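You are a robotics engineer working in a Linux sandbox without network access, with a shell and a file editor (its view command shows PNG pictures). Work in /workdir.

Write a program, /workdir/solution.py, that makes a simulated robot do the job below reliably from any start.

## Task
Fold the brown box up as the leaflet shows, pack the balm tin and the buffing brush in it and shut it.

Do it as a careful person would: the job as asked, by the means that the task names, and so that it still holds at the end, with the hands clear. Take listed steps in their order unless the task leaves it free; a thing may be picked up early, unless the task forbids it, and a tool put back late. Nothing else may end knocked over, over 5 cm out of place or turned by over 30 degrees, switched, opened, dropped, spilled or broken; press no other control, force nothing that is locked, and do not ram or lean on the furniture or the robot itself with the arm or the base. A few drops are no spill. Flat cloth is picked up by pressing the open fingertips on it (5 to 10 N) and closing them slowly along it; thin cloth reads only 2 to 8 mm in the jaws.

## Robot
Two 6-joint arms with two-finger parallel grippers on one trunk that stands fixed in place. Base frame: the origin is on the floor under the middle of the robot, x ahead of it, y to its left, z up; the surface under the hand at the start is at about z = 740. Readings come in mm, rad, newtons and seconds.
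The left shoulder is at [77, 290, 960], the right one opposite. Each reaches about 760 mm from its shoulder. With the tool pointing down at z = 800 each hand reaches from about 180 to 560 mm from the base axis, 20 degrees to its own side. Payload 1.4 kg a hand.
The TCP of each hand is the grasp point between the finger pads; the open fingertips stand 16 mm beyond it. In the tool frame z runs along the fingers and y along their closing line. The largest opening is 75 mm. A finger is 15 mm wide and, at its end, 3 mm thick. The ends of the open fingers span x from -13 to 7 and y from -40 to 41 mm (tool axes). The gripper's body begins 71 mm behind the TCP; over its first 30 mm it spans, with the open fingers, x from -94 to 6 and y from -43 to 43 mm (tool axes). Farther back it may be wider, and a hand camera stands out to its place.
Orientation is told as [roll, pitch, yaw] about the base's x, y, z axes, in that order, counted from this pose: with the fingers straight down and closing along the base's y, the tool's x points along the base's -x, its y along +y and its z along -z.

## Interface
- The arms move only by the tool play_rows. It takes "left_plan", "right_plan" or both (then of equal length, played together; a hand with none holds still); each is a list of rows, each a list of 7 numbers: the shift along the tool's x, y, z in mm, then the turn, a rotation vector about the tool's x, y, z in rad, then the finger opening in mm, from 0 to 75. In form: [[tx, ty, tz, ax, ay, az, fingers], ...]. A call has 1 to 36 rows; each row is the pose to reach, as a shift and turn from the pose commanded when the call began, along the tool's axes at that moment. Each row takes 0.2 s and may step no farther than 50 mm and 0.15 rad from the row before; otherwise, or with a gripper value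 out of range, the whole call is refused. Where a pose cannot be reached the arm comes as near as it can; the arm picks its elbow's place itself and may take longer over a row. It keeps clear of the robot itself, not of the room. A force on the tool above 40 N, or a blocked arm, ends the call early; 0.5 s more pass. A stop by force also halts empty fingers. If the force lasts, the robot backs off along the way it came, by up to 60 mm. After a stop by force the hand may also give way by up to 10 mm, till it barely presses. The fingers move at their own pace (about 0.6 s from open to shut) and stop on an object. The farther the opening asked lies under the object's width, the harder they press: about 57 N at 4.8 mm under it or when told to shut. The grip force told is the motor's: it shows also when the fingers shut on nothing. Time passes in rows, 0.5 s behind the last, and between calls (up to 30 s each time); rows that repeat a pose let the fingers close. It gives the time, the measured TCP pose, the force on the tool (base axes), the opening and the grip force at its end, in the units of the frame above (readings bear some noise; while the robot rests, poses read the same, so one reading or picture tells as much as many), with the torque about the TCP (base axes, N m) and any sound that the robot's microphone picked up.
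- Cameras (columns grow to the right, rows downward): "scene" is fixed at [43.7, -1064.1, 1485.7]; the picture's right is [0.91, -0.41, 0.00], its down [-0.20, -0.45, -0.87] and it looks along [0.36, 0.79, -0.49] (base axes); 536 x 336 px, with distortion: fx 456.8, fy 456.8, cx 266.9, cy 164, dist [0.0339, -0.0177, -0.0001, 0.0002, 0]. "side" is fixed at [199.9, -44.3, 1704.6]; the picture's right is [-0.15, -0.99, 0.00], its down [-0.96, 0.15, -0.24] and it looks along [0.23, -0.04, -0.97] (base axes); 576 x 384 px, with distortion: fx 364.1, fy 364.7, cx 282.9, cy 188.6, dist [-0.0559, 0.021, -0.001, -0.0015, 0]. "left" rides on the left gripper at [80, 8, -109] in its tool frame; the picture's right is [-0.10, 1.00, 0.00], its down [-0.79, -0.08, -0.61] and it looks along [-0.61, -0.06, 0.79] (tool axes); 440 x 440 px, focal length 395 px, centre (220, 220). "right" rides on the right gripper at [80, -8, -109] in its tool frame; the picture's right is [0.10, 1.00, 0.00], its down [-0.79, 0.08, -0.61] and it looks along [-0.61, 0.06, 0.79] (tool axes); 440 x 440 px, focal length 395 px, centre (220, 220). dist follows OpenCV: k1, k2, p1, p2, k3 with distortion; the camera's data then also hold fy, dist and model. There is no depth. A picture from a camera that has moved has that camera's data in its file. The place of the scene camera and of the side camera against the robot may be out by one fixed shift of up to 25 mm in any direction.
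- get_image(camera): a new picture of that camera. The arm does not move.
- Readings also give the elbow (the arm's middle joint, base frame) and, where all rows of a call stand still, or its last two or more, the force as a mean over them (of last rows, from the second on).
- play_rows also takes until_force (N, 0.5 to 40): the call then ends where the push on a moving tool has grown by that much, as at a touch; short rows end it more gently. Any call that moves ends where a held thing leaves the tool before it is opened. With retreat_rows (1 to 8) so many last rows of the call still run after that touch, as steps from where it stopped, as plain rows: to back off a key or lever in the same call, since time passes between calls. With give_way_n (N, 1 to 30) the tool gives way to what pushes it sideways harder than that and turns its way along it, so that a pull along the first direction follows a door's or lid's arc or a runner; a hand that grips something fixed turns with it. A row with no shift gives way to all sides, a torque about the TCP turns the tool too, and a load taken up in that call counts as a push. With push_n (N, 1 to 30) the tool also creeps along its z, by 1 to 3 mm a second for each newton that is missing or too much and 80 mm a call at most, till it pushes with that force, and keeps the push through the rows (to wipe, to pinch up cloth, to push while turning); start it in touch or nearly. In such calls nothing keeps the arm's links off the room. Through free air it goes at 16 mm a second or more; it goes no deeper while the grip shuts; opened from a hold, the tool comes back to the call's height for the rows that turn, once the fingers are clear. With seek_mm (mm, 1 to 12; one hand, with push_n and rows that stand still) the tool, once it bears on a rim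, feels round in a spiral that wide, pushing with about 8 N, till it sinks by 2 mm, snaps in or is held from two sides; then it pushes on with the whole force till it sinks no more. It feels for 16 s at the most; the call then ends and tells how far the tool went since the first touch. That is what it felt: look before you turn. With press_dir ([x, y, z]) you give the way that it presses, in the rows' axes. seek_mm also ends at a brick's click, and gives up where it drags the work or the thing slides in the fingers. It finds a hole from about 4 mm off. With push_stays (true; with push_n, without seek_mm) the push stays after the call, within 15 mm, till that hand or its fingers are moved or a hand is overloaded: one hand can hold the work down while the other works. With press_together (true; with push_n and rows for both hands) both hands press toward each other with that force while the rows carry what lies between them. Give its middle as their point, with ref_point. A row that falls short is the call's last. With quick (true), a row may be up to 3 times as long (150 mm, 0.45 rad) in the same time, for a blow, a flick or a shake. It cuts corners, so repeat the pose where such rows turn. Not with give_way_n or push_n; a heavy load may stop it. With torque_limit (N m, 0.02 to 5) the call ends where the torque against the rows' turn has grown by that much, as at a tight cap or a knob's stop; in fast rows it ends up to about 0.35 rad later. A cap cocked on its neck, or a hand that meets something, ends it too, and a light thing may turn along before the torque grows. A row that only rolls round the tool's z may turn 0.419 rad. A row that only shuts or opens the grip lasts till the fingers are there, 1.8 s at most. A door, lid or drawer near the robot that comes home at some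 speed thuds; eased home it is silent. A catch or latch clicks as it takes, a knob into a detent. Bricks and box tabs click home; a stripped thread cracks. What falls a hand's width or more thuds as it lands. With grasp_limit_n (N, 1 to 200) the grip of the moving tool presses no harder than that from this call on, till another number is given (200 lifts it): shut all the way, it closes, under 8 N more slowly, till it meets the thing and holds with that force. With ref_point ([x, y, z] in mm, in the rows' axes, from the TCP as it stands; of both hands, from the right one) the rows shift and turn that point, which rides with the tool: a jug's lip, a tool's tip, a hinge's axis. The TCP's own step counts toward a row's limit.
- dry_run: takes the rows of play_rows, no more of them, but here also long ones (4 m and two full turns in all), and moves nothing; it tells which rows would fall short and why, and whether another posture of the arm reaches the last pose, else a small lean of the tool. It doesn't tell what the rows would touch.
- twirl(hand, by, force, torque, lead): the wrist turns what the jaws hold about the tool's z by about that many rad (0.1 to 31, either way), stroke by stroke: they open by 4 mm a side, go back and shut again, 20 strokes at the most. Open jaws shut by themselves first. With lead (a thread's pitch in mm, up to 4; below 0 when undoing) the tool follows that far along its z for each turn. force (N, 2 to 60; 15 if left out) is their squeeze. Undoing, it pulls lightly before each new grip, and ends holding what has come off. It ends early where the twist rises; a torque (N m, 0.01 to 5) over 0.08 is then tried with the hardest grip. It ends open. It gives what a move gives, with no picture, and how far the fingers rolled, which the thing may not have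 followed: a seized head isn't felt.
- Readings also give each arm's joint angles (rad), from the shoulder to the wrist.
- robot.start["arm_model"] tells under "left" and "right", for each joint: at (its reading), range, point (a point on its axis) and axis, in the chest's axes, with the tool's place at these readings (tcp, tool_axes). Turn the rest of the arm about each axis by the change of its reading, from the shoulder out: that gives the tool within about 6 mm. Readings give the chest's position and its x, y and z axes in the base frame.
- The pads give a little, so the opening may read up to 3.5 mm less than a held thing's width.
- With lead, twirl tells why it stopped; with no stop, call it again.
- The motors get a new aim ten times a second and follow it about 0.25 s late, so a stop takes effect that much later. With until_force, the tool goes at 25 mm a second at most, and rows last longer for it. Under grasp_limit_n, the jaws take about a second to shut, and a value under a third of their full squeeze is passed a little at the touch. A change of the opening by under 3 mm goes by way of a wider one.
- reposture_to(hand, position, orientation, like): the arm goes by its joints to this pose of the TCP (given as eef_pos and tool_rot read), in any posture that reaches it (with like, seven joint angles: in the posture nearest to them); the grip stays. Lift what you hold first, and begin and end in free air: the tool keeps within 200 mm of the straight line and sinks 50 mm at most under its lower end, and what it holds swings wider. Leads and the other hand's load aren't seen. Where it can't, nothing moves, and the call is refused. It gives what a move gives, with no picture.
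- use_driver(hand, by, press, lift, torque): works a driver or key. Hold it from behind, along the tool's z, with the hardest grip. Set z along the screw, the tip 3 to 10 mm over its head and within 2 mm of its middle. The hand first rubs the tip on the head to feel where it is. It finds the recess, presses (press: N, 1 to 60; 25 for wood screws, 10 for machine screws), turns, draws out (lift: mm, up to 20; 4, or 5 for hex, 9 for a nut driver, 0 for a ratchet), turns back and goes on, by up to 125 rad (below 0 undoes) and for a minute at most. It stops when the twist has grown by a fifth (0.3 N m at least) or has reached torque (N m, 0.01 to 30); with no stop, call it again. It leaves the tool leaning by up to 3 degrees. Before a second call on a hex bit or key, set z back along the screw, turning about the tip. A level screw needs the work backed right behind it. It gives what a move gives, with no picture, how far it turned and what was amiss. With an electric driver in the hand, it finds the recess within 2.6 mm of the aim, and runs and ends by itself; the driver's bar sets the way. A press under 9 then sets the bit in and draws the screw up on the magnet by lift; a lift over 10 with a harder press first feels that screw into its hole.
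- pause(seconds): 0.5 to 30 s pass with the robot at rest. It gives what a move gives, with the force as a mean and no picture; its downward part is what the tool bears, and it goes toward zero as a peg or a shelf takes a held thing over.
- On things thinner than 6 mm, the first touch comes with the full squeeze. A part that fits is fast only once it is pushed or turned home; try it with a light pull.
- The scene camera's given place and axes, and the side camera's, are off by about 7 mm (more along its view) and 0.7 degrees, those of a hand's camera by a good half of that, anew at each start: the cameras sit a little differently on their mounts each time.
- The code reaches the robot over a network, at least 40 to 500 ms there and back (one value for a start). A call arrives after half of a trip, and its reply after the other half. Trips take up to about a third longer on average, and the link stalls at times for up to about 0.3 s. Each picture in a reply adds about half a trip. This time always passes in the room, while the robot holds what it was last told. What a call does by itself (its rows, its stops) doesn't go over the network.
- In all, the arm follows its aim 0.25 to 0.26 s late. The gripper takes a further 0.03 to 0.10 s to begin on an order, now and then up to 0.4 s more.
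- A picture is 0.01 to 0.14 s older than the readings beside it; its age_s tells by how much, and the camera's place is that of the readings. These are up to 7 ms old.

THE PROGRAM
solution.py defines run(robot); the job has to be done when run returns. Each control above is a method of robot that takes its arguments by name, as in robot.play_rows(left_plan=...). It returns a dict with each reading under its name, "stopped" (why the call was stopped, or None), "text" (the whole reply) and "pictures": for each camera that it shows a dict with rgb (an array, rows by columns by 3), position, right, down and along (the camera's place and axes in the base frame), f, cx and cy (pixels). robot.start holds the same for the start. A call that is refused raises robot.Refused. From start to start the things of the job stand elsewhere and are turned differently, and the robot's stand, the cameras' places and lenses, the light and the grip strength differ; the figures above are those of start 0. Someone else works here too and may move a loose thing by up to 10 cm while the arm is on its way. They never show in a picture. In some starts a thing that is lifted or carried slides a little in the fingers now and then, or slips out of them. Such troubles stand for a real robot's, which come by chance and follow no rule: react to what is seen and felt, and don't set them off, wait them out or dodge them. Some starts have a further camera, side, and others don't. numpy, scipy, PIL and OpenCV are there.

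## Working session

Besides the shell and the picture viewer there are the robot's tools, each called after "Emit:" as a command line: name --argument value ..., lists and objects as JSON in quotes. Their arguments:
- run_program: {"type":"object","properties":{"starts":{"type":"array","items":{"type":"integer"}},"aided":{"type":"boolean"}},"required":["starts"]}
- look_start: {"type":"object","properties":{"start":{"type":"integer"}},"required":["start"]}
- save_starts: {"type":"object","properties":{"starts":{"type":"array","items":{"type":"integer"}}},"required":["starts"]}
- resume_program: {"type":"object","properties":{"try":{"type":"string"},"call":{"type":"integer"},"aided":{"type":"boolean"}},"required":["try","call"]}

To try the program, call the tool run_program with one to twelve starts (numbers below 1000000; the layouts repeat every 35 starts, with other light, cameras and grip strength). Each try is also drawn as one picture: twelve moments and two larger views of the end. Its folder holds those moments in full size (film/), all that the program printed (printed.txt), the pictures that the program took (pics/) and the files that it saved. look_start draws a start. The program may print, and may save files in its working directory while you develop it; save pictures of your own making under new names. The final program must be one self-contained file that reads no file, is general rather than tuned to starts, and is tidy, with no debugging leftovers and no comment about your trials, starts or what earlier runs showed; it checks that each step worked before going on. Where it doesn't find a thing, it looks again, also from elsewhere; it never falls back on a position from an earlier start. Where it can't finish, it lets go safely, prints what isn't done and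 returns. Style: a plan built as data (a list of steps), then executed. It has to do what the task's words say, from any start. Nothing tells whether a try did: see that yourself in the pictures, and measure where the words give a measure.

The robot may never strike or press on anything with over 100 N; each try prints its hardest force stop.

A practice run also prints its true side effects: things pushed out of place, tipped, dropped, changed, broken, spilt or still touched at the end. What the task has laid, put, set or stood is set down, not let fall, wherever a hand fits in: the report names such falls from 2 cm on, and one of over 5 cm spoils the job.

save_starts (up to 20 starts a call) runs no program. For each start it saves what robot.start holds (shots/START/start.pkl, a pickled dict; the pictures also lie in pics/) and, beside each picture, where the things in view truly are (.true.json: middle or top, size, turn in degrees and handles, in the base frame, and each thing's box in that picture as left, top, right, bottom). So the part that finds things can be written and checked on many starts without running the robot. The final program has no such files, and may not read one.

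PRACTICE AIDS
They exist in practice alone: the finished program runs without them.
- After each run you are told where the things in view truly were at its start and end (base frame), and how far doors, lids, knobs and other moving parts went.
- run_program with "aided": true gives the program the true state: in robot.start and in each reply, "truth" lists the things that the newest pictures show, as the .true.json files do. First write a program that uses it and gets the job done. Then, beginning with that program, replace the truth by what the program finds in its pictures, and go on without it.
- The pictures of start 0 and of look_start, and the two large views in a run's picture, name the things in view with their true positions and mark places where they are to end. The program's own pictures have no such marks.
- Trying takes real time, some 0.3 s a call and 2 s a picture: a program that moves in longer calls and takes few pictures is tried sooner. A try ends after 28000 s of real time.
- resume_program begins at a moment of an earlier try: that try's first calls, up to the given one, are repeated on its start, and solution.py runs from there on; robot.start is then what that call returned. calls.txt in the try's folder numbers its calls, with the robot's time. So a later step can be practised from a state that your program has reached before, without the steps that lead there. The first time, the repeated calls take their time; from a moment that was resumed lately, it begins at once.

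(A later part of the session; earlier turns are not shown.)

```bash
cd /workdir; cat src/h_vision.py
```

```text
# ---------------------------------------------------------------- pictures

BENCH_COLOUR = vec(.67, 1, .94)


def colour_balanced(rgb):
    green = rgb[(rgb[..., 0] < .84 * rgb[..., 1]) & (rgb[..., 1] > 50)]
    if len(green) < 3000:
        return rgb
    return rgb * np.float32(BENCH_COLOUR / np.median(green / green[:, 1:2], 0))


class View:
    """A picture without distortion, the place of its camera, and the colour of each pixel."""

    def __init__(self, camera, picture):
        self.camera = camera
        self.position, self.axes = camera_pose(picture)
        self.focal, self.centre = vec(picture['f'], picture.get('fy', picture['f'])), vec(picture['cx'], picture['cy'])
        lens = np.c_[np.diag([*self.focal, 0])[:, :2], [*self.centre, 1]]
        rgb = cv2.undistort(np.float32(picture['rgb']), lens, vec(*picture.get('dist', [0] * 5)))
        self.seen = cv2.erode(np.uint8(rgb.sum(-1) > 0), np.ones((3, 3)))
        r, g, b = np.moveaxis(colour_balanced(cv2.GaussianBlur(rgb, (0, 0), .7) + 1), 2, 0)
        self.warmth = r - .555 * (g + b)            # zero half way between card and bench
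        self.green = (r < .85 * g) & (b < 1.15 * g) & (g > 22)
        self.red = (r > 1.5 * g) & (b > .64 * g) & (r > 50)
        self.tan = (r > 1.3 * b) & (r > 1.04 * g) & (r > 65) & ~self.red
        self.pale = (r > 105) & (r < 1.3 * b) & (r > .95 * g)
        self.brightness = rgb.max(-1)
        self.evidence = self.q = None

    def posed(self, position, axes):
        view = copy.copy(self)
        view.position, view.axes = position, axes
        return view

    def nudged(self, twist):
        """With the camera shifted (mm) and turned (mrad)."""
        return self.posed(self.position + twist[:3], turn(twist[3:6] / 1000) @ self.axes)

    def depth(self, points):
        return np.maximum((points - self.position) @ self.axes[:, 2], 1.)

    def project(self, points):
        own = (points - self.position) @ self.axes
        return own[..., :2] / np.maximum(own[..., 2:], 1.) * self.focal + self.centre

    def scale(self, points):
        """Pixels per mm."""
        return self.focal[0] / self.depth(points)

    def at(self, image, pixels):
        return ndimage.map_coordinates(np.float32(image), np.moveaxis(pixels, -1, 0)[::-1], order=1)

    def onto_table(self, rays):
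        return self.position + rays * (TABLE - self.position[2]) / np.minimum(rays[..., 2:], -1e-3)

    def on_table(self):
        """Where each pixel's ray meets the table's plane."""
        rays = (grid(*map(np.arange, self.seen.shape))[..., ::-1] - self.centre) / self.focal
        return self.onto_table(np.dstack([rays, np.ones(self.seen.shape)]) @ self.axes.T)

    def drawn(self, solids):
        """A mask of convex solids, each given by its corners."""
        mask = np.zeros(self.seen.shape, np.uint8)
        for corners in solids:
            if self.depth(corners).min() > 15:
                cv2.fillConvexPoly(mask, cv2.convexHull(np.int32(self.project(corners) * 16)), 1, shift=4)
        return mask

    def hide(self, centres, radii):
        """Marks as unseen what lies behind these balls."""
        for pixel, radius, scale, depth in zip(self.project(centres), radii, self.scale(centres), self.depth(centres)):
            if depth > radius + 8:
                cv2.circle(self.seen, np.int32(pixel).tolist(), int(radius * scale) + 2, 0, -1)

    def weigh(self, room=None, items=()):
        """Finds which pixels speak for card (1) and against it (-1): floor, leaflet and items say nothing."""
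        if room:
            points = self.on_table()
            bench = (room.on_top(points) > 6) & (look_up(room.from_tall, points) > 5)
        else:
            green = np.argwhere(cv2.erode(np.uint8(self.green), np.ones((7, 7))))[:, ::-1]
            bench = np.zeros(self.seen.shape, np.uint8)
            if len(green):
                cv2.fillConvexPoly(bench, cv2.convexHull(np.int32(green)), 1)
        free = 1 - self.drawn(item.to_world(item.cloud() * 1.2) for item in items)
        self.evidence = (np.float32(self.tan) * bench * free - self.green) * self.seen
        return self


# ---------------------------------------------------------------- finding the box in pictures

def panel_corners(box):
    """The corners of both faces of each panel, in the world."""
    folds = box.folds()
    return [box.to_world(np.vstack([panel.outline + UP * CARD / 2, panel.outline - UP * CARD / 2]) @ folds[name][0].T
                         + folds[name][1]) for name, panel in PANELS.items()]


def rim_samples():
    """Points along the rims of both faces of the flat panels: panel's number, point, and the rim's direction."""
    rows = []
    for number, panel in enumerate(PANELS.values()):
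        for a, b in zip(panel.outline, np.roll(panel.outline, -1, 0)):
            for t, face in itertools.product(np.linspace(2.5, norm(b - a) - 2.5, int(norm(b - a) / 5)), (-1, 1)):
                rows.append([number, *(a + t * unit(b - a) + face * CARD / 2 * UP), *unit(b - a)])
    rows = np.array(rows)
    return rows[:, 0].astype(int), rows[:, 1:4], rows[:, 4:]


RIM_PANELS, RIM_POINTS, RIM_DIRECTIONS = rim_samples()


def rim(box, step=0.):
    folds = box.folds()
    rotations, shifts = (np.array([folds[name][k] for name in PANELS])[RIM_PANELS] for k in (0, 1))
    return box.to_world(apply(rotations, RIM_POINTS + step * RIM_DIRECTIONS) + shifts)


def silhouette(view, box):
    """The numbers of the rim's samples that lie on the box's outline in a view, with their outward normals."""
    points = rim(box)
    pixels = view.project(points)
    normals = unit((view.project(rim(box, 1.)) - pixels)[:, ::-1] * (1, -1) + 1e-9)
    numbers = np.flatnonzero((view.at(view.seen, pixels) > .99) & (view.depth(points) > 40))
    numbers, normals = np.tile(numbers, 2), np.vstack([normals[numbers], -normals[numbers]])
    for corners in panel_corners(box):
        hull = cv2.convexHull(np.float32(view.project(corners)))[:, 0]
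        free = ~inside(hull, pixels[numbers] + .1 * normals) & ~inside(hull, pixels[numbers] + 4 * normals)
        numbers, normals = numbers[free], normals[free]
    return numbers, normals


def find_edges(view, pixels, normals, reach):
    """How far along each normal card gives way to bench; NaN where it doesn't within reach."""
    steps = np.arange(-int(reach) - 3, int(reach) + 3.1, .5)
    lines = pixels[:, None] + steps[:, None] * normals[:, None]
    warmth, seen = view.at(view.warmth, lines), view.at(view.seen, lines) > .99
    card, green = (view.at(mask, lines) > .5 for mask in (view.tan, view.green))
    before, after = warmth[:, 5:-6], warmth[:, 6:-5]
    edge = ((before > 0) & (after <= 0) & (card[:, :-11] | card[:, 3:-8]) & green[:, 11:]
            & seen[:, :-11] & seen[:, 11:])
    offsets = np.where(edge, steps[5:-6] + .5 * before / np.maximum(before - after, 1e-6), np.inf)
    offsets = offsets[np.arange(len(pixels)), abs(offsets).argmin(1)]
    return np.where(abs(offsets) <= reach, offsets, np.nan)


class Fit:
    """Fits the box's place, some of its creases and the cameras' poses to the edges of card against bench."""

    def __init__(self, views, box, place_spread, angle_spreads, view_spreads):
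        self.given_views, self.given_box, self.names = views, box, list(angle_spreads)
        self.spreads = np.r_[place_spread, list(angle_spreads.values()),
                             np.ravel([[shift] * 3 + [spin] * 3 + [.4] for shift, spin in view_spreads])]
        self.x = np.zeros(len(self.spreads))
        self.own = 3 + len(self.names)
        self.information = None

    def box(self, x=None):
        x = self.x if x is None else x
        box = self.given_box.at(self.given_box.place + x[:3] * vec(1, 1, np.pi / 180))
        return box.bent({name: box.angles[name] + change for name, change in zip(self.names, x[3:])})

    def twist(self, k, x=None):
        """A camera's shift and turn, and by how many pixels the card looks too wide to it."""
        return (self.x if x is None else x)[self.own + 7 * k:][:7]

    def view(self, k):
        return self.given_views[k].nudged(self.twist(k))

    def edges(self, k):
        """The outline in one view: the samples' numbers, points and normals, by how many mm they move along these
        for each unknown, and how precisely that can be seen."""
        view, box = self.view(k), self.box()
        numbers, normals = silhouette(view, box)
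        points = rim(box)[numbers]
        pixels, scale = view.project(points), view.scale(points)
        rates = np.zeros((len(numbers), len(self.x)))
        for column in [*range(self.own), *range(self.own + 7 * k, self.own + 7 * k + 6)]:
            x = self.x + .1 * (np.arange(len(self.x)) == column)
            moved = self.given_views[k].nudged(self.twist(k, x)).project(
                rim(self.box(x))[numbers] if column < self.own else points)
            rates[:, column] = ((moved - pixels) * normals).sum(1) / .1
        rates[:, self.own + 7 * k + 6] = 1
        return numbers, points, normals, rates / scale[:, None], np.hypot(.3 / scale, .35)

    def equations(self, k, reach, without):
        """For one view: each edge's offset in mm, how it changes with each unknown, and its spread."""
        view = self.view(k)
        numbers, points, normals, rates, spreads = self.edges(k)
        offsets = find_edges(view, view.project(points), normals,
                             max(reach * view.scale(self.box().origin).clip(.2, 2.5), 2))
        wanted = np.array([not hangs_on(name, without) for name in PANELS])[RIM_PANELS[numbers]]
        found = np.isfinite(offsets) & wanted
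        return ((offsets - self.twist(k)[6]) / view.scale(points))[found], rates[found], spreads[found]

    def doubts(self):
        """The spread that is left of each unknown."""
        return np.sqrt(np.diag(np.linalg.inv(self.information + np.diag(self.spreads ** -2.))))

    def expect(self, room):
        """Reckons with what a single view would show of the edges that have the bench behind them."""
        _, points, _, rates, spreads = self.edges(0)
        behind = self.view(0).onto_table(points - self.view(0).position)
        shown = (room.on_top(behind) > 10) & (look_up(room.from_low, behind) > 10)
        self.information = (rates.T * shown / spreads ** 2 / 6) @ rates
        return self

    def run(self, reaches, without=()):
        """Looks for the edges within ever shorter reaches, in mm."""
        for reach in reaches:
            offsets, rates, spreads = (np.concatenate(part) for part in zip(
                *(self.equations(k, reach, without) for k in range(len(self.given_views)))))
            step = 0 * self.x
            for tolerance in np.array([2, 1, .5, .3, .3]) * reach:
                errors = (offsets - rates @ step) / np.maximum(tolerance, 1.5 * spreads)
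                weights = 1 / (1 + errors ** 2) ** 2 / spreads ** 2 / 6
                self.information = (rates.T * weights) @ rates
                step = np.linalg.solve(self.information + np.diag(self.spreads ** -2.),
                                       rates.T @ (weights * offsets) - self.x / self.spreads ** 2)
            self.x = self.x + step
        return self

    def merit(self):
        good, bad = self.agreement
        return good - 2 * bad

    def convincing(self, share):
        good, bad = self.agreement
        return good > 25 and bad < share * good

    def agreement(self):
        """How many of the outline's samples lie on an edge, and how many are belied by the pictures."""
        box, good, bad = self.box(), 0, 0
        for k in range(len(self.given_views)):
            view = self.view(k)
            numbers, normals = silhouette(view, box)
            pixels, near = view.project(rim(box)[numbers]), 1 + 2 * view.scale(box.origin).clip(.2, 2.5)
            on_edge = np.isfinite(find_edges(view, pixels, normals, near))
            within, beyond = (view.at(view.evidence, pixels + side * (near + 1) * normals) for side in (-1, 1))
            good, bad = good + on_edge.sum(), bad + (~on_edge & ((within < -.5) | (beyond > .5))).sum()
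        return good, bad


def places_around(place, distance, degrees, stride):
    steps = np.arange(-distance, distance + 1, stride)
    return place + grid(steps, steps, np.radians(np.arange(-degrees, degrees + 1, stride * .4))).reshape(-1, 3)


def overlaps(views, box, places):
    """How well the box at each of these places covers card and keeps off the bench's green."""
    cloud = box.cloud()
    cloud = cloud[np.random.default_rng(0).permutation(len(cloud))[:70 if len(places) > 20000 else 200]]
    return np.concatenate([sum(view.at(view.evidence, view.project(on_places(part, cloud))).mean(1) for view in views)
                           for part in np.array_split(places, len(places) // 4000 + 1)])


def best_place(views, box, distance, degrees, stride):
    """The best place near the box's, and its overlap."""
    place = box.place
    for extent in ((distance, degrees, stride), (stride, stride * .4, stride / 3)):
        places = places_around(place, *extent)
        scores = overlaps(views, box, places) - 1e-4 * norm((places - box.place) * vec(1, 1, 150))
        place = places[np.argmax(scores)]
    return box.at(place), scores.max()


def likely_places(views, box, count):
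    """The best few places on the whole table, each well apart from the others."""
    places = grid(np.arange(220, 760, 20.), np.arange(-640, 640, 20.), [0.]).reshape(-1, 3)
    middle = box.cloud().mean(0, keepdims=True)
    cover = sum(view.at(cv2.blur(view.evidence, (15, 15)), view.project(on_places(places, middle)))[:, 0]
                for view in views)
    places = (places[cover > -.4, None] + np.outer(np.radians(np.arange(0, 360, 8)), UP)).reshape(-1, 3)
    if not len(places):
        return []
    scores, boxes = overlaps(views, box, places), []
    for _ in range(count):
        best = places[np.argmax(scores)]
        boxes.append(box.at(best))
        scores[(norm((places - best)[:, :2]) < 80) & (abs(wrap(places[:, 2] - best[2])) < .6)] = -np.inf
    return boxes


def covered(views, box):
    """The area in mm² of card that the box covers in the views, less that of bench."""
    corners = panel_corners(box)
    return sum(float((view.evidence * view.drawn(corners)).sum()) / view.scale(box.origin) ** 2 for view in views)


def scan_creases(views, box, names, least_gain):
    """Tries each crease at every angle, and takes another angle where it fits the pictures that much better."""
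    for name in names:
        angles = np.arange(0, 126, 5.)
        gains = np.array([covered(views, box.bent({name: angle})) for angle in angles]) - covered(views, box)
        gains -= least_gain * (1 + abs(angles - box.angles[name]) / 60)
        if gains.max() > 0:
            box = box.bent({name: angles[np.argmax(gains)]})
    return box


# ---------------------------------------------------------------- finding the bench and the items

def from_above(views, images, cells, height):
    """For each view, an image of it as seen from above on a level plane."""
    points = np.dstack([cells, np.full(cells.shape[:2], TABLE + height)])
    return np.array([view.at(image, view.project(points)) for view, image in zip(views, images)])


def largest_part(mask):
    labels, count = ndimage.label(mask)
    return labels == np.argmax(np.bincount(labels[mask], minlength=2)[1:]) + 1 if count else mask


def map_room(views, things):
    """The bench is what is green; what no view sees as green stands on it. The things are left out."""
    green = (from_above(views, [view.green * view.seen for view in views], CELLS, 0) > .7).any(0)
    loose = cKDTree(np.vstack(things)[:, :2]).query(CELLS, distance_upper_bound=40)[0] < 30
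    bench = largest_part(ndimage.binary_opening(green | loose)) & ndimage.binary_opening(green, np.ones((2, 2)))
    if bench.sum() < 100:
        raise Trouble('the bench is not in view')
    top = inside(cv2.convexHull(np.float32(CELLS[bench]))[:, 0], CELLS, 1.)
    low = ndimage.binary_opening(top & ~green & ~loose, np.ones((2, 2)))
    pale = (from_above(views, [view.pale * view.seen for view in views], CELLS, 0) > .5).any(0)
    tall = ndimage.binary_opening(ndimage.binary_closing(pale & low, iterations=3), np.ones((7, 7)))
    return Room(top, low, ndimage.binary_dilation(tall, iterations=4, mask=low | tall))


def item_pixels(view, item, box, scale):
    """Which pixels have the item's colour, and which show something else; dark ones say nothing."""
    if item.round:
        lid = cv2.morphologyEx(np.uint8(view.red), cv2.MORPH_CLOSE, np.ones((2 * int(5 * scale) + 1,) * 2)) > 0
        return lid, (view.green | view.tan) & ~lid
    card = cv2.dilate(view.drawn(panel_corners(box)), np.ones((5, 5))) > 0
    return view.tan & ~card, view.green | view.red


def find_item(views, item, box, room, near=None, within=190.):
    """The place where the item's coloured part fits the pictures best, and how well from 0 to 1."""
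    size = 2.5
    low, high = (vec(170, -700), vec(830, 700)) if near is None else (near[:2] - within - 70, near[:2] + within + 70)
    cells = grid(*(np.arange(a, b, size) for a, b in zip(low, high)))
    votes, weights = 0, 0
    for view in views:
        scale = view.scale(vec(*(low + high) / 2, TABLE)).clip(.2, 1.5)
        own, other = (np.array([from_above([view], [pixels * view.seen], cells, item.size[2] - depth)[0]
                                for depth in (2, 10)]) for pixels in item_pixels(view, item, box, scale))
        votes += scale * (own.min(0) - other.max(0))
        weights += scale * (own.min(0) + other.max(0))
    match = np.float32(votes / np.maximum(weights, .2))
    allowed = (room.on_top(cells) > 0) & (look_up(room.from_tall, cells) > 0)
    if near is not None:
        allowed &= norm(cells - near[:2]) < within
    offsets = grid(*[np.arange(-28, 29) * size] * 2)
    best = -1., None
    for yaw in [0.] if item.round else np.radians(np.arange(0, 180, 3)):
        outline = item.outline() @ about(2, yaw).T
        body, ring = inside(outline, offsets), inside(outline, offsets, 14) & ~inside(outline, offsets)
        template = cv2.GaussianBlur(np.float32(body / body.sum() - ring / ring.sum()), (0, 0), 1.2)
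        scores = np.where(allowed, cv2.filter2D(match, -1, template, borderType=cv2.BORDER_CONSTANT), -1)
        scores /= 2 * template[body].sum()
        if scores.max() > best[0]:
            best = scores.max(), vec(*cells.reshape(-1, 2)[np.argmax(scores)], yaw)
    return best[1], best[0]


def bare_bench(views, item):
    """Whether a view shows only the bench's green where the item was."""
    middle = item.to_world(item.outline() / 2 + item.size[2] * .7 * UP)
    return any(view.at(view.green * view.seen, view.project(middle)).mean() > .8 for view in views)


# ---------------------------------------------------------------- calibrating the arms on the flat blank

FINGER_CORNERS = np.array([[6.5, -39, 15.5], [6.5, 39, 15.5]])    # of the open fingers, on the camera's side
POSE_NOISE = np.diag([.6] * 3 + [2.] * 3) ** 2                    # what no calibration explains, in mm and mrad


def find_finger_corner(view, pixel):
    """The end of the dark finger that points up to near this pixel, if it stands out against its background."""
    left, top = np.int32(pixel) - 20
    window = cv2.resize(view.brightness[top:top + 46, left:left + 40], None, fx=4, fy=4)
    light, dark = np.median(window[:16]), np.percentile(window[-24:], 8)
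    finger = ndimage.label(window < (light + dark) / 2)[0]
    finger = finger == np.argmax(np.bincount(finger[-1], minlength=2)[1:]) + 1
    widths = np.r_[finger.sum(1), [0] * 40]
    end = np.argmax(widths >= 8)
    if light - dark < 45 or end < 8 or not 14 < widths[end + 10] < 48 or not 24 < widths[end + 36] < 84:
        return np.full(2, np.nan)
    return vec(left + (np.flatnonzero(finger[end + 8]).mean() + .5) / 4 - .5, top + end / 4 - .5)


class Sighting:
    """Where a hand's camera was, if the blank lies as given, and the weights of that shift and turn."""

    def __init__(self, view, box, reaches):
        fit = Fit([view], box, [1e-3] * 3, {}, [(15, 40)]).run(reaches)
        self.view, self.box = fit.view(0), box
        spread = np.linalg.inv(fit.information + np.diag(fit.spreads ** -2.))[3:9, 3:9] + POSE_NOISE
        self.weights = np.linalg.cholesky(np.linalg.inv(spread)).T

    def errors(self, box, position, axes):
        """Of a camera pose, with the blank at another place."""
        position, axes = self.box.to_world(box.to_own(position)), self.box.axes @ box.axes.T @ axes
        return self.weights @ np.r_[position - self.view.position, 1000 * turn_vector(axes @ self.view.axes.T)]


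def calibrate(arms, sightings, box):
    """Sets the calibration of both arms, and returns the blank at the place that goes with it."""
    fingers = []
    for arm in arms.values():
        views = [sighting.view for sighting in sightings if sighting.view.camera == arm.name]
        for corner in FINGER_CORNERS:
            found = np.array([find_finger_corner(view, view.posed(*arm.mount).project(corner)) for view in views])
            if np.isfinite(found[:, 0]).sum() > 1:
                fingers.append((arm, views[0], corner, np.nanmedian(found, 0)))

    def unknowns(x):
        return (box.at(box.place + x[:3] * vec(1, 1, .005)),
                dict(zip(arms, CAL_MEAN + x[3:].reshape(2, -1) * CAL_SPREAD)))

    def errors(x):
        placed, cals = unknowns(x)
        rows = [x[3:], x[:3] / 30]
        for sighting in sightings:
            name = sighting.view.camera
            rows.append(sighting.errors(placed, *arms[name].true_camera(sighting.view.q, cals[name])))
        rows += [(view.posed(*arm.true_mount(cals[arm.name])).project(corner) - pixel) / .4
                 for arm, view, corner, pixel in fingers]
        return np.concatenate(rows)

    x = np.concatenate([[0, 0, 0]] + [(arm.cal - CAL_MEAN) / CAL_SPREAD for arm in arms.values()])
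    for loss in ('soft_l1', 'cauchy'):
        x = least_squares(errors, x, loss=loss, f_scale=2.5, ftol=1e-3).x
    box, cals = unknowns(x)
    for name, arm in arms.items():
        arm.cal = cals[name]
    return box
```

```bash
cd /workdir; cat src/a_math.py src/b_kin.py; cat dev/x.py dev/f1.py; cat tools/mk.sh tools/ed.py tools/log.sh
```

```text
import collections
import copy
import functools
import itertools
import re

import cv2
import numpy as np
from scipy import ndimage
from scipy.optimize import least_squares
from scipy.sparse import csr_matrix
from scipy.sparse.csgraph import dijkstra
from scipy.spatial import cKDTree
from scipy.spatial.transform import Rotation

# ---------------------------------------------------------------- geometry


def vec(*values):
    return np.array(values, float)


EX, EY, UP = np.eye(3)
HAND_DOWN = np.diag([-1., 1., -1.])
TABLE = 740.


def unit(v):
    return v / np.linalg.norm(v, axis=-1, keepdims=True)


def norm(v):
    return np.linalg.norm(v, axis=-1)


def cos_sin(degrees):
    return np.cos(np.radians(degrees)), np.sin(np.radians(degrees))


def turn(rotation_vector):
    return Rotation.from_rotvec(rotation_vector).as_matrix()


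def turn_vector(matrix):
    return Rotation.from_matrix(matrix).as_rotvec()


def about(axis, angle):
    """Rotation matrices about a coordinate axis, for any array of angles in rad."""
    i, j = (axis + 1) % 3, (axis + 2) % 3
    matrix = np.zeros(np.shape(angle) + (3, 3))
    matrix[..., axis, axis] = 1
    matrix[..., i, i] = matrix[..., j, j] = np.cos(angle)
    matrix[..., j, i] = np.sin(angle)
    matrix[..., i, j] = -matrix[..., j, i]
    return matrix


def apply(matrix, v):
    return np.einsum('...ij,...j->...i', matrix, v)


def wrap(angle):
    return (angle + np.pi) % (2 * np.pi) - np.pi


def tool_axes(pointing, closing):
    z = unit(pointing)
    y = unit(closing - z * (z @ closing))
    return np.c_[np.cross(y, z), y, z]


def to_segment(points, a, b):
    """Distance of points [..., n, 3] from the segments a-b [..., 3]."""
    d = (b - a)[..., None, :]
    w = points - a[..., None, :]
    t = np.clip((w * d).sum(-1) / (d * d).sum(-1), 0, 1)
    return norm(w - t[..., None] * d)


def grid(*axes):
    return np.stack(np.meshgrid(*axes, indexing='ij'), -1)


def on_places(places, points):
    """Points [..., 3] of a thing, for each of its places [n, (x, y, yaw)] on the table: [n, ..., 3]."""
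    places = places.reshape((-1,) + (1,) * (points.ndim - 1) + (3,))
    return apply(about(2, places[..., 2]), points) + places * vec(1, 1, 0) + TABLE * UP


class Trouble(Exception):
    """A step that did not go as planned."""


# ---------------------------------------------------------------- the arms' shape

SIDE = {'left': 1., 'right': -1.}
Q_LOW = vec(-2.583, -1.535, 0.45, -1.535, 0.035, -2.059)
Q_HIGH = vec(3.019, 2.059, 3.054, 1.535, 3.106, 2.059)
FLANGE_TO_TOOL = np.array([[0, 0, 1.], [0, 1, 0], [-1, 0, 0]])
WRIST_TO_TCP = vec(166.3, 0, -44)
UPPER_ARM, FOREARM, WRIST = vec(0, 0, 264), vec(245, 0, 60), vec(74, 0, 0)
TIP = vec(1, 0, 16)                              # between the fingers' ends, in tool axes
STIFFNESS = vec(300, 330, 220, 28, 17, 10)       # N m / rad, as the motors read it
FLEX = vec(0, .5, 1, 5, 5, 0) / 1000             # rad / N m, which the motors don't read
SLAB_FRONT, SLAB_TOP = 170., 886.                # the plate that the arms stand on
ARM_BALLS = 10                                   # how many of an arm's balls lie before the hand's


def shoulder(hand):
    return vec(60, 300 * SIDE[hand], 960)


def chain(hand, q):
    """TCP, tool axes, and a point on each joint with its axis, for joint angles [..., 6]."""
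    s = SIDE[hand]
    r1 = about(2, -s * q[..., 0])
    r2 = r1 @ about(1, q[..., 1])
    r3 = r2 @ about(1, q[..., 2] - np.pi / 2)
    r4 = r3 @ about(1, q[..., 3])
    r5 = r4 @ about(2, s * (q[..., 4] - np.pi / 2))
    r6 = r5 @ about(0, -s * q[..., 5])
    p2 = shoulder(hand) + 20 * r1[..., 0]
    p3 = p2 + r2 @ UPPER_ARM
    p4 = p3 + r3 @ FOREARM
    p5 = p4 + r4 @ WRIST
    points = np.stack([shoulder(hand) + 0 * p2, p2, p3, p4, p5, p5], -2)
    axes = np.stack([-s * r1[..., 2], r1[..., 1], r1[..., 1], r1[..., 1], s * r4[..., 2], -s * r5[..., 0]], -2)
    return p5 + r6 @ WRIST_TO_TCP, r6 @ FLANGE_TO_TOOL, points, axes


def elbow_angles(out, up):
    """Joints 2 and 3 that bring joint 4 so far out and up; NaN beyond the reach."""
    l1, l2 = norm(UPPER_ARM), norm(FOREARM)
    c = (out ** 2 + up ** 2 - l1 ** 2 - l2 ** 2) / (2 * l1 * l2)
    bend = np.arccos(np.where(np.abs(c) <= 1, c, np.nan))
    return (np.arctan2(out, up) - np.arctan2(l2 * np.sin(bend), l1 + l2 * c),
            bend + np.arctan2(FOREARM[2], FOREARM[0]))


def solve(hand, tcp, axes):
    """Joint angles for TCP poses [..., 3], [..., 3, 3]."""
    s = SIDE[hand]
    flange = axes @ FLANGE_TO_TOOL.T
    w = tcp - flange @ WRIST_TO_TCP - shoulder(hand)
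    heading = np.arctan2(w[..., 1], w[..., 0])
    m = about(2, -heading) @ flange
    swing = np.arcsin(np.clip(m[..., 1, 0], -1, 1))
    dip = np.arctan2(-m[..., 2, 0], m[..., 0, 0])
    roll = np.arctan2(-m[..., 1, 2], m[..., 1, 1])
    q2, q3 = elbow_angles(np.hypot(w[..., 0], w[..., 1]) - 20 - WRIST[0] * np.cos(dip),
                          w[..., 2] + WRIST[0] * np.sin(dip))
    return np.stack([-s * heading, q2, q3, dip - q2 - q3 + np.pi / 2, np.pi / 2 + s * swing, -s * roll], -1)


def solve_tip(hand, tip, axes):
    return solve(hand, tip - axes @ TIP, axes)


def joint_room(q):
    """The least distance of any joint from its ends, in rad."""
    return np.nan_to_num(np.minimum(q - Q_LOW, Q_HIGH - q).min(-1), nan=-9.)


def raised(q, up, out):
    """The posture with the wrist carried up and out, and its own joints unchanged."""
    p = about(1, q[1]) @ (UPPER_ARM + about(1, q[2] - np.pi / 2) @ FOREARM)
    return np.r_[q[0], elbow_angles(p[0] + out, p[2] + up), q[3:]]


def gravity_torque(hand, q):
    tcp, axes, points, joint_axes = chain(hand, q)
    links = [(1.5, points[1:3].mean(0)), (1., points[2:4].mean(0)), (.45, points[3:5].mean(0)),
             (.4, points[4]), (.8, tcp + axes @ vec(-35, 0, -95))]
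    torque = np.zeros(6)
    for last, (mass, centre) in enumerate(links, 2):
        torque[:last] += (joint_axes * np.cross(centre - points, -9.81e-3 * mass * UP)).sum(1)[:last]
    return torque


@functools.lru_cache(maxsize=None)
def tool_balls(hand, gap):
    """Balls (x, y, z, radius) in tool axes that fill the hand; the fingers' ends come last."""
    y = 8 * SIDE[hand]
    rods = [((-44, 0, -170), (-44, 0, -95), 30, 4), ((85, y, -116), (85, y, -116), 22, 1),
            ((20, y, -118), (50, y, -118), 8, 2)]
    for x0, x1, out, z, radius, count in ((-88, -6, 30 - gap / 2, -72, 17, 4), (-92, -6, 14, -56, 14, 4),
                                          (-52, -3, 8, -32, 9, 4), (-22, 0, 3, -10, 6, 3), (1, 1, 1, 11, 4, 1)):
        for s in (-1, 1):
            rods.append(((x0, s * (gap / 2 + out), z), (x1, s * (gap / 2 + out), z), radius, count))
    return np.vstack([np.c_[np.linspace(a, b, count), np.full(count, radius)] for a, b, radius, count in rods])


def arm_balls(hand, q, gap=75.):
    """Centres [..., n, 3] and radii of balls that fill forearm, wrist and hand, and the joints' points."""
    tcp, axes, points, joint_axes = chain(hand, q)
    elbow, j4, j5 = (points[..., k, :] for k in (2, 3, 4))
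    motor = SIDE[hand] * joint_axes[..., 4, :]
    arm = [elbow + (j4 - elbow) * t for t in np.linspace(.1, 1, 6)]
    arm += [(j4 + j5) / 2, j5, j5 + 50 * motor, j5 + 75 * motor]
    tool = tool_balls(hand, gap)
    centres = np.concatenate([np.stack(arm, -2), tcp[..., None, :] + tool[:, :3] @ np.swapaxes(axes, -1, -2)], -2)
    return centres, np.r_[[35] * 8, 38, 38, tool[:, 3]], points


def body_room(centres, radii, points):
    """Clearance in mm between an arm's hand and the robot's own plate, base and upper arm."""
    slab = np.hypot(np.maximum(centres[..., 0] - SLAB_FRONT, 0), np.maximum(centres[..., 2] - SLAB_TOP, 0)) - radii
    base, hand, size = points[..., 0, :], centres[..., 6:, :], radii[6:]
    return np.minimum.reduce([slab.min(-1),
                              (to_segment(hand, base - 160 * UP, base) - size).min(-1) - 76,
                              (to_segment(hand, points[..., 1, :], points[..., 2, :]) - size).min(-1) - 56])


def mutual_room(a, a_radii, b, b_radii):
    """Clearance in mm between two sets of balls."""
    squared = (a * a).sum(-1)[..., None] + (b * b).sum(-1)[..., None, :] - 2 * a @ np.swapaxes(b, -1, -2)
    return (np.sqrt(np.maximum(squared, 0)) - a_radii[:, None] - b_radii).min((-1, -2))


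# A calibration holds: joint offsets (mrad), the camera's shift (mm) and turn (mrad) on the hand,
# the joints' sag under gravity (mrad / N m), and the shift (mm) and turn (mrad) of the arm's foot.
CAL_MEAN = np.r_[[0] * 12, 0, .3, .2, 5, 3.5, 0, 0, 0, 0, 0, -12, 0]
CAL_SPREAD = np.r_[10, 15, 10, 45, 25, 35, 4, 4, 6, 5, 5, 5, .1, .5, 1, 2, 3, .1, 4, 4, 4, 5, 10, 2]
JOINT_PLAY = vec(0, .7, 0, 2.2, 2.3, 1.5)        # mrad, taken up by the arm's weight


def true_angles(hand, cal, q):
    torque = gravity_torque(hand, q)
    return q + (cal[:6] + cal[12:18] * torque + JOINT_PLAY * np.tanh(torque / .1)) / 1000


def true_foot(hand, cal):
    """The arm's shoulder and lean. The readings are true at a hand that points down, whatever joint 4's offset."""
    return shoulder(hand) + cal[18:21] + .235 * cal[3] * EX, turn(cal[21:24] / 1000)


def true_pose(hand, cal, q):
    """Where the TCP truly is when the motors read q."""
    (tcp, axes), (foot, lean) = chain(hand, true_angles(hand, cal, q))[:2], true_foot(hand, cal)
    return foot + lean @ (tcp - shoulder(hand)), lean @ axes


def rough_readings(hand, cal, tip, axes):
    """What the motors read, but for the sag, when the fingers truly are at these poses."""
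    foot, lean = true_foot(hand, cal)
    return solve_tip(hand, shoulder(hand) + (tip - foot) @ lean, lean.T @ axes) - cal[:6] / 1000


import pickle, builtins, traceback, time, inspect, zlib, base64
np.set_printoptions(precision=2,suppress=True,linewidth=200)
_LOG=[]
def print(*a): _LOG.append(re.sub(r' \(the readings.*|: the force on the tool passed its limit|stopped in |\(\w+ hand\)','',' '.join(str(x) for x in a)))
TN={n:'brown box '+{'flap':'lid flap','right wing':'right lid wing','left wing':'left lid wing'}.get(n,n) for n in PANELS if n!='base' and 'tab' not in n}
ORDER=['right side','left side','right front ear','left front ear','right back ear','left back ear','front wall','wall top','inner wall','back wall','lid','right wing','left wing','flap']
ITEMS={'tin':'balm tin','brush':'buffing brush'}
def known(*a): return Box((0,0,0),dict(zip(ORDER,a)))
def show(box): return f'{box.place[:2].round(0)} {round(np.degrees(wrap(box.place[2])))} '+' '.join(str(round(box.angles[n]))+(' |' if i in(1,5,8,10) else '') for i,n in enumerate(ORDER))
def _traced(cls):
    old=cls.run
    def run(self,job,arm,*a):
        print(self.title.replace('the ','').replace(' off table',''),arm.name[0].upper(),'%.1f/%.1f'%(_C[0].score,_C[0].value) if _C else ''); return old(self,job,arm,*a)
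    cls.run=run
_C=[]
for _c in Step.__subclasses__(): _traced(_c)
_bc=best_choices
def best_choices(teams,room,places,tries=2):
    r=_bc(teams,room,places,tries)
    if tries==8: _C[:]=[r[0]] if not _C or _C[0].value<r[0].value or getattr(_C[0],'t',0)!=len(_LOG) else _C; _C[0].t=len(_LOG)
    return r
_fl=Routes.first_leg
def _first_leg(s,goal):
    h,m,p=_fl(s,goal); print('slide',h.name,getattr(m,'name','press')+str(getattr(m,'slope','') or ''),'to',p[-1,:2].round(0),round(np.degrees(wrap(p[-1,2]))),'goal',s.places[goal,:2].round(0),round(np.degrees(wrap(s.places[goal,2]))),'cost',round(s.costs[goal]),'of',len(s.places)); return h,m,p
Routes.first_leg=_first_leg
_sa=Job.set_aside
def _set_aside(s,item,arm,grasp,place): print('set the',item.name,arm.name,item.place[:2].round(),'to',place[:2].round()); _sa(s,item,arm,grasp,place)
Job.set_aside=_set_aside
class Counting:
    def __init__(s,robot): s.robot=robot; s.start=robot.start; s.Refused=robot.Refused; s.n=0; s.shots=[]; s.truth={t['name']:t for t in robot.start.get('truth',[])}; s.last=robot.start; s.fresh=set(s.truth); s.tape=[]; s.job=None
    def __getattr__(s,k):
        def f(**a):
            r=getattr(s.robot,k)(**a); s.n+=1
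            if k!='get_image': s.last=r; s.fresh=set()
            T={t['name']:t for t in r.get('truth',[])}; s.truth.update(T); s.fresh|=set(T)
            if k=='get_image': s.shots.append((a['camera'],s.n,{q:v for q,v in s.last.items() if q not in('pictures','truth','arm_model')},r.get('truth')))
            else:
                b=s.truth.get('brown box'); fr=inspect.currentframe().f_back; who=[]
                while fr and len(who)<9: who.append(fr.f_code.co_name); fr=fr.f_back
                s.tape.append(dict(n=s.n,k=k,a={q:(len(v) if 'plan' in q else v) for q,v in a.items()},r={q:v for q,v in r.items() if q not in('pictures','truth','arm_model')},who=[w for w in who if w not in('call','play','follow','main','complete','<module>','_split_play')],
                    box=b and (b['centre'],b['yaw'],b.get('tilt',0),{n:s.truth[t]['now'] for n,t in TN.items() if t in s.truth}),items={n:s.truth[t]['centre'] for n,t in ITEMS.items() if t in s.truth},log=len(_LOG)))
            return r
        return f
_play=Arm.play
SPLIT=[0]
def _split_play(s,rows,carrying=False,**o):
    rows=subdivided(s.aim,rows,46.); n=SPLIT[0] or 999
    for i in range(0,len(rows),n):
        try: _play(s,rows[i:i+n],carrying,**o)
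        finally:
            if getattr(s.link.robot,'tape',None) and isinstance(s.link.robot.tape,list): s.link.robot.tape[-1]['aim']=rows[i:i+n][-1]
Arm.play=_split_play
RESUME={}
def restore(j):
    k=min(RESUME,key=lambda t:abs(t-j.link.reply['time'])); S=pickle.loads(zlib.decompress(base64.b64decode(RESUME[k]))); j.tag=S['tag']
    for h,a in j.arms.items(): a.cal=S['cal'][h]; a.mount=S['mount'][h]
    j.scene_twist=S['twist']; j.off=S['off']; j.bench=Room(*S['room']); j.mapped=True; j.box=Box(*S['box'][1:]); j.link.clicks=S['clicks']; j.parked=S['parked']
    for n,(_,p,k) in S['items'].items(): j.items[n].place,j.items[n].packed=p,k
    if j.link.robot.truth: j.set_box(j.true_box())
    print('resumed',j.tag,show(j.box))
Link.calls=property(lambda s:s.robot.n)
class X(Job):
    FIX=True
    def __init__(s,robot): super().__init__(robot); s.t0=time.process_time(); s.off=0*UP; s.records=[]
    def true_box(s):
        r=s.link.robot; T=r.truth; b=s.box.bent({n:T[k]['now'] for n,k in TN.items() if k in r.fresh})
        return b.at(vec(*T['brown box']['centre'][:2],np.radians(T['brown box']['yaw']))+s.off) if 'brown box' in r.fresh else b
    def errors(s,small=False):
        t=s.true_box(); d=t.to_own(s.box.origin)[:2]; dy=np.degrees(wrap(s.box.place[2]-t.place[2])); e={n:round(s.box.angles[n]-t.angles[n]) for n in ORDER if abs(s.box.angles[n]-t.angles[n])>4.5}
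        o=f'd{d.round().astype(int)}{dy:+.0f}' if norm(d)>2.5 or abs(dy)>1.3 else ''
        if e and not small: o+=' '+' '.join(f'{"".join(w[0] for w in n.split())}{v:+d}' for n,v in e.items())
        T=s.link.robot.truth
        if T.get('brown box',{}).get('tilt'): o+=f' tilt{T["brown box"]["tilt"]}'
        for n,k in ITEMS.items():
            it=s.items[n]
            if k in s.link.robot.fresh and not small and (it.place is None or norm(it.place[:2]-s.off[:2]-T[k]['centre'][:2])>8): o+=f' {n} {None if it.place is None else (it.place[:2]-T[k]["centre"][:2]).round()}'
        return t,o,norm(d)>8 or abs(dy)>4 or any(abs(v)>12 for v in e.values())
    def survey(s):
        super().survey()
        if 'brown box' in s.link.robot.truth:
            b=s.link.robot.truth['brown box']; s.off=s.box.place-vec(*b['centre'][:2],np.radians(b['yaw'])); s.off[2]=wrap(s.off[2]); print('survey off',s.off*vec(1,1,57.3),s.errors()[1],'calls',s.link.calls)
    def record(s,kind,watched,f):
        rec=dict(kind=kind,watched=watched,box=s.box,items=copy.deepcopy(s.items),first=len(s.link.robot.shots),parked=set(s.parked),call=s.link.calls); s.records.append(rec)
        try: f()
        finally: rec.update(last=len(s.link.robot.shots),got=s.box,after=(s.link.calls,s.link.reply['time'],copy.deepcopy(_plain(s.items)),set(s.parked),s.link.clicks),true=s.true_box() if s.link.robot.truth else None)
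    def look(s,watched=()):
        s.record('look',watched,lambda:Job.look(s,watched)); o=''
        if s.link.robot.truth:
            t,o,bad=s.errors()
            if bad and s.FIX: o+=' FIXED'; s.set_box(t)
        r=s.records[-1]; print(f' #{len(s.records)-1} c{s.link.calls}',show(s.box),'ck%d'%s.link.clicks if s.link.clicks else '','x%d'%((r['last']-r['first'])//2) if r['last']-r['first']>2 else '','!'+o if o else '')
    def glance(s,arm):
        s.record('glance',(),lambda:Job.glance(s,arm))
        if s.link.robot.truth:
            t,o,bad=s.errors(True)
            if o: print(f'   glance #{len(s.records)-1}',o)
    def note(s,l,arm=None,*names):
        b=s.true_box(); o=f'{l} t{s.link.reply["time"]:.0f}'
        if arm: o+=f' tip {b.to_own(arm.now().tip).round(0)} F {(arm.force@b.axes).round(0)} g {arm.gap}'
        print(o,[round(b.angles[k]) for n in names for k in creases(n,0)],s.link.clicks)
def _plain(x):
    if isinstance(x,Box): return ('box',x.place,x.angles)
    if isinstance(x,Item): return ('item',x.place,x.packed)
    if isinstance(x,dict): return {k:_plain(v) for k,v in x.items()}
    if isinstance(x,list): return [_plain(v) for v in x]
    return x
def run(robot):
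    j=X(Counting(robot)); j.store={}
    try: main(j,j.arms['left'],j.arms['right'])
    except Exception as e: print(repr(e),[(f.name,f.lineno) for f in traceback.extract_tb(e.__traceback__)],[l for l in j.link.reply['text'].split('\n') if 'short' in l]); builtins.print('ERR')
    j.store.update(tape=j.link.robot.tape,log=_LOG,shots=j.link.robot.shots,records=_plain(j.records),start={k:v for k,v in robot.start.items() if k!='pictures'},cal={h:a.cal for h,a in j.arms.items()},mount={h:a.mount for h,a in j.arms.items()},twist=j.scene_twist,off=j.off,room=j.bench and (j.bench.top,j.bench.low,j.bench.tall))
    print('end t',j.link.reply['time'],'cpu',round(time.process_time()-j.t0))
    open('log.txt','w').write('\n'.join(_LOG)); pickle.dump(j.store,open('store.pkl','wb'))
def quick(j):
    """stored survey; the truth stands in for the pictures"""
    r=j.link.reply; k=min(RESUME,key=lambda t:abs(t-sum(r['left_eef_pos'])-3*sum(r['right_eef_pos']))); S=pickle.loads(zlib.decompress(base64.b64decode(RESUME[k])))
    for h,a in j.arms.items(): a.cal=S['cal'][h]; a.mount=S['mount'][h]
    j.scene_twist=S['twist']; j.off=S['off']; j.bench=Room(*S['room']); j.mapped=True; j.box=Box((0,0,0)); blind(j); j.glance(None); print('survey stored',S['tag'])
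def blind(j):
    def glance(arm):
        T=j.link.robot.truth; b=Box(vec(*T['brown box']['centre'][:2],np.radians(T['brown box']['yaw']))+j.off,{n:T[k]['now'] for n,k in TN.items() if k in T})
        old=j.box; j.box=b if arm is None else old.at(b.place)
        for n,k in ITEMS.items():
            if k in T: j.items[n].place=vec(*T[k]['centre'][:2],np.radians(T[k]['yaw']))+j.off
    def look(watched=()):
        j.link.wait(.5); glance(None); j.box=j.box.relaxed(); print(f' c{j.link.calls}',show(j.box),'ck%d'%j.link.clicks if j.link.clicks else '')
        j.records.append(dict(kind='look',call=j.link.calls-1,got=j.box,items=copy.deepcopy(j.items),parked=set(j.parked),after=(j.link.calls,j.link.reply['time'],copy.deepcopy(_plain(j.items)),set(j.parked),j.link.clicks)))
    j.glance=glance; j.look=look; j.glance_at=lambda arm,item:None; j.glance_at_box=lambda arm:glance(arm) if not j.carried else None
def main(j,L,R):
    j.survey()
    for title,chains in PLAN: j.complete(chains)
    j.withdraw()
#!/bin/bash
cd /workdir; cat src/*.py dev/x.py dev/resume.py dev/$1.py > solution.py; python3 -c "import ast;ast.parse(open('solution.py').read())"
def sub(f,a,b,cnt=1):
    f='/workdir/'+f; s=open(f).read(); assert a in s,(f,a); open(f,'w').write(s.replace(a,b,cnt))
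def between(f,a,b,new):
    f='/workdir/'+f; s=open(f).read(); i=s.index(a); j=s.index(b,i+1) if b else len(s); open(f,'w').write(s[:i]+new+s[j:])
#!/usr/bin/env python3
"""log.sh [run pattern] [from line]: the logs, with only the creases that changed"""
import sys,glob,re,os
p=sys.argv[1] if len(sys.argv)>1 else sorted(os.listdir('/workdir/runs'))[-1].split('_')[0]
N='rs ls rfe lfe rbe lbe fw wt iw bw l rw lw f'.split()
for d in sorted(glob.glob(f'/workdir/runs/{p}*')):
    print('==',d.split('/')[-1]); old=[0]*14; o=''; pl=None
    if not os.path.exists(d+'/log.txt'): continue
    for l in open(d+'/log.txt').read().split('\n'):
        m=re.match(r' (#\d+ )?c(\d+) \[ *(-?\d+)\.? +(-?\d+)\.? *\] (-?\d+) ((?:-?\d+ (?:\| )?){14})(.*)',l+' ')
        if m:
            a=[int(x) for x in m[6].replace('|','').split()]; ch=[i for i in range(14) if abs(a[i]-old[i])>2]; P=[int(m[k]) for k in(3,4,5)]
            o+=f' c{m[2]}'+(f' @{P[0]},{P[1]},{P[2]}' if pl is None or max(abs(P[0]-pl[0]),abs(P[1]-pl[1]),2*abs((P[2]-pl[2]+180)%360-180))>14 else '')+''.join(f' {N[i]}{a[i]}' for i in ch)+(' '+m[7].strip() if m[7].strip() else '')+';'; pl=P
            for i in ch: old[i]=a[i]
        else:
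            l=re.sub(r'While about to [^:]*: ','W:',l); l=re.sub(r' goal.*|\'|the ','',l).replace('right ','R').replace('left ','L').replace('. ',' ').replace('.]',']'); o+=' '+re.sub(' +',' ',l).replace('[ ','[')
    print(o[-int(sys.argv[2]):] if len(sys.argv)>2 else o)
```

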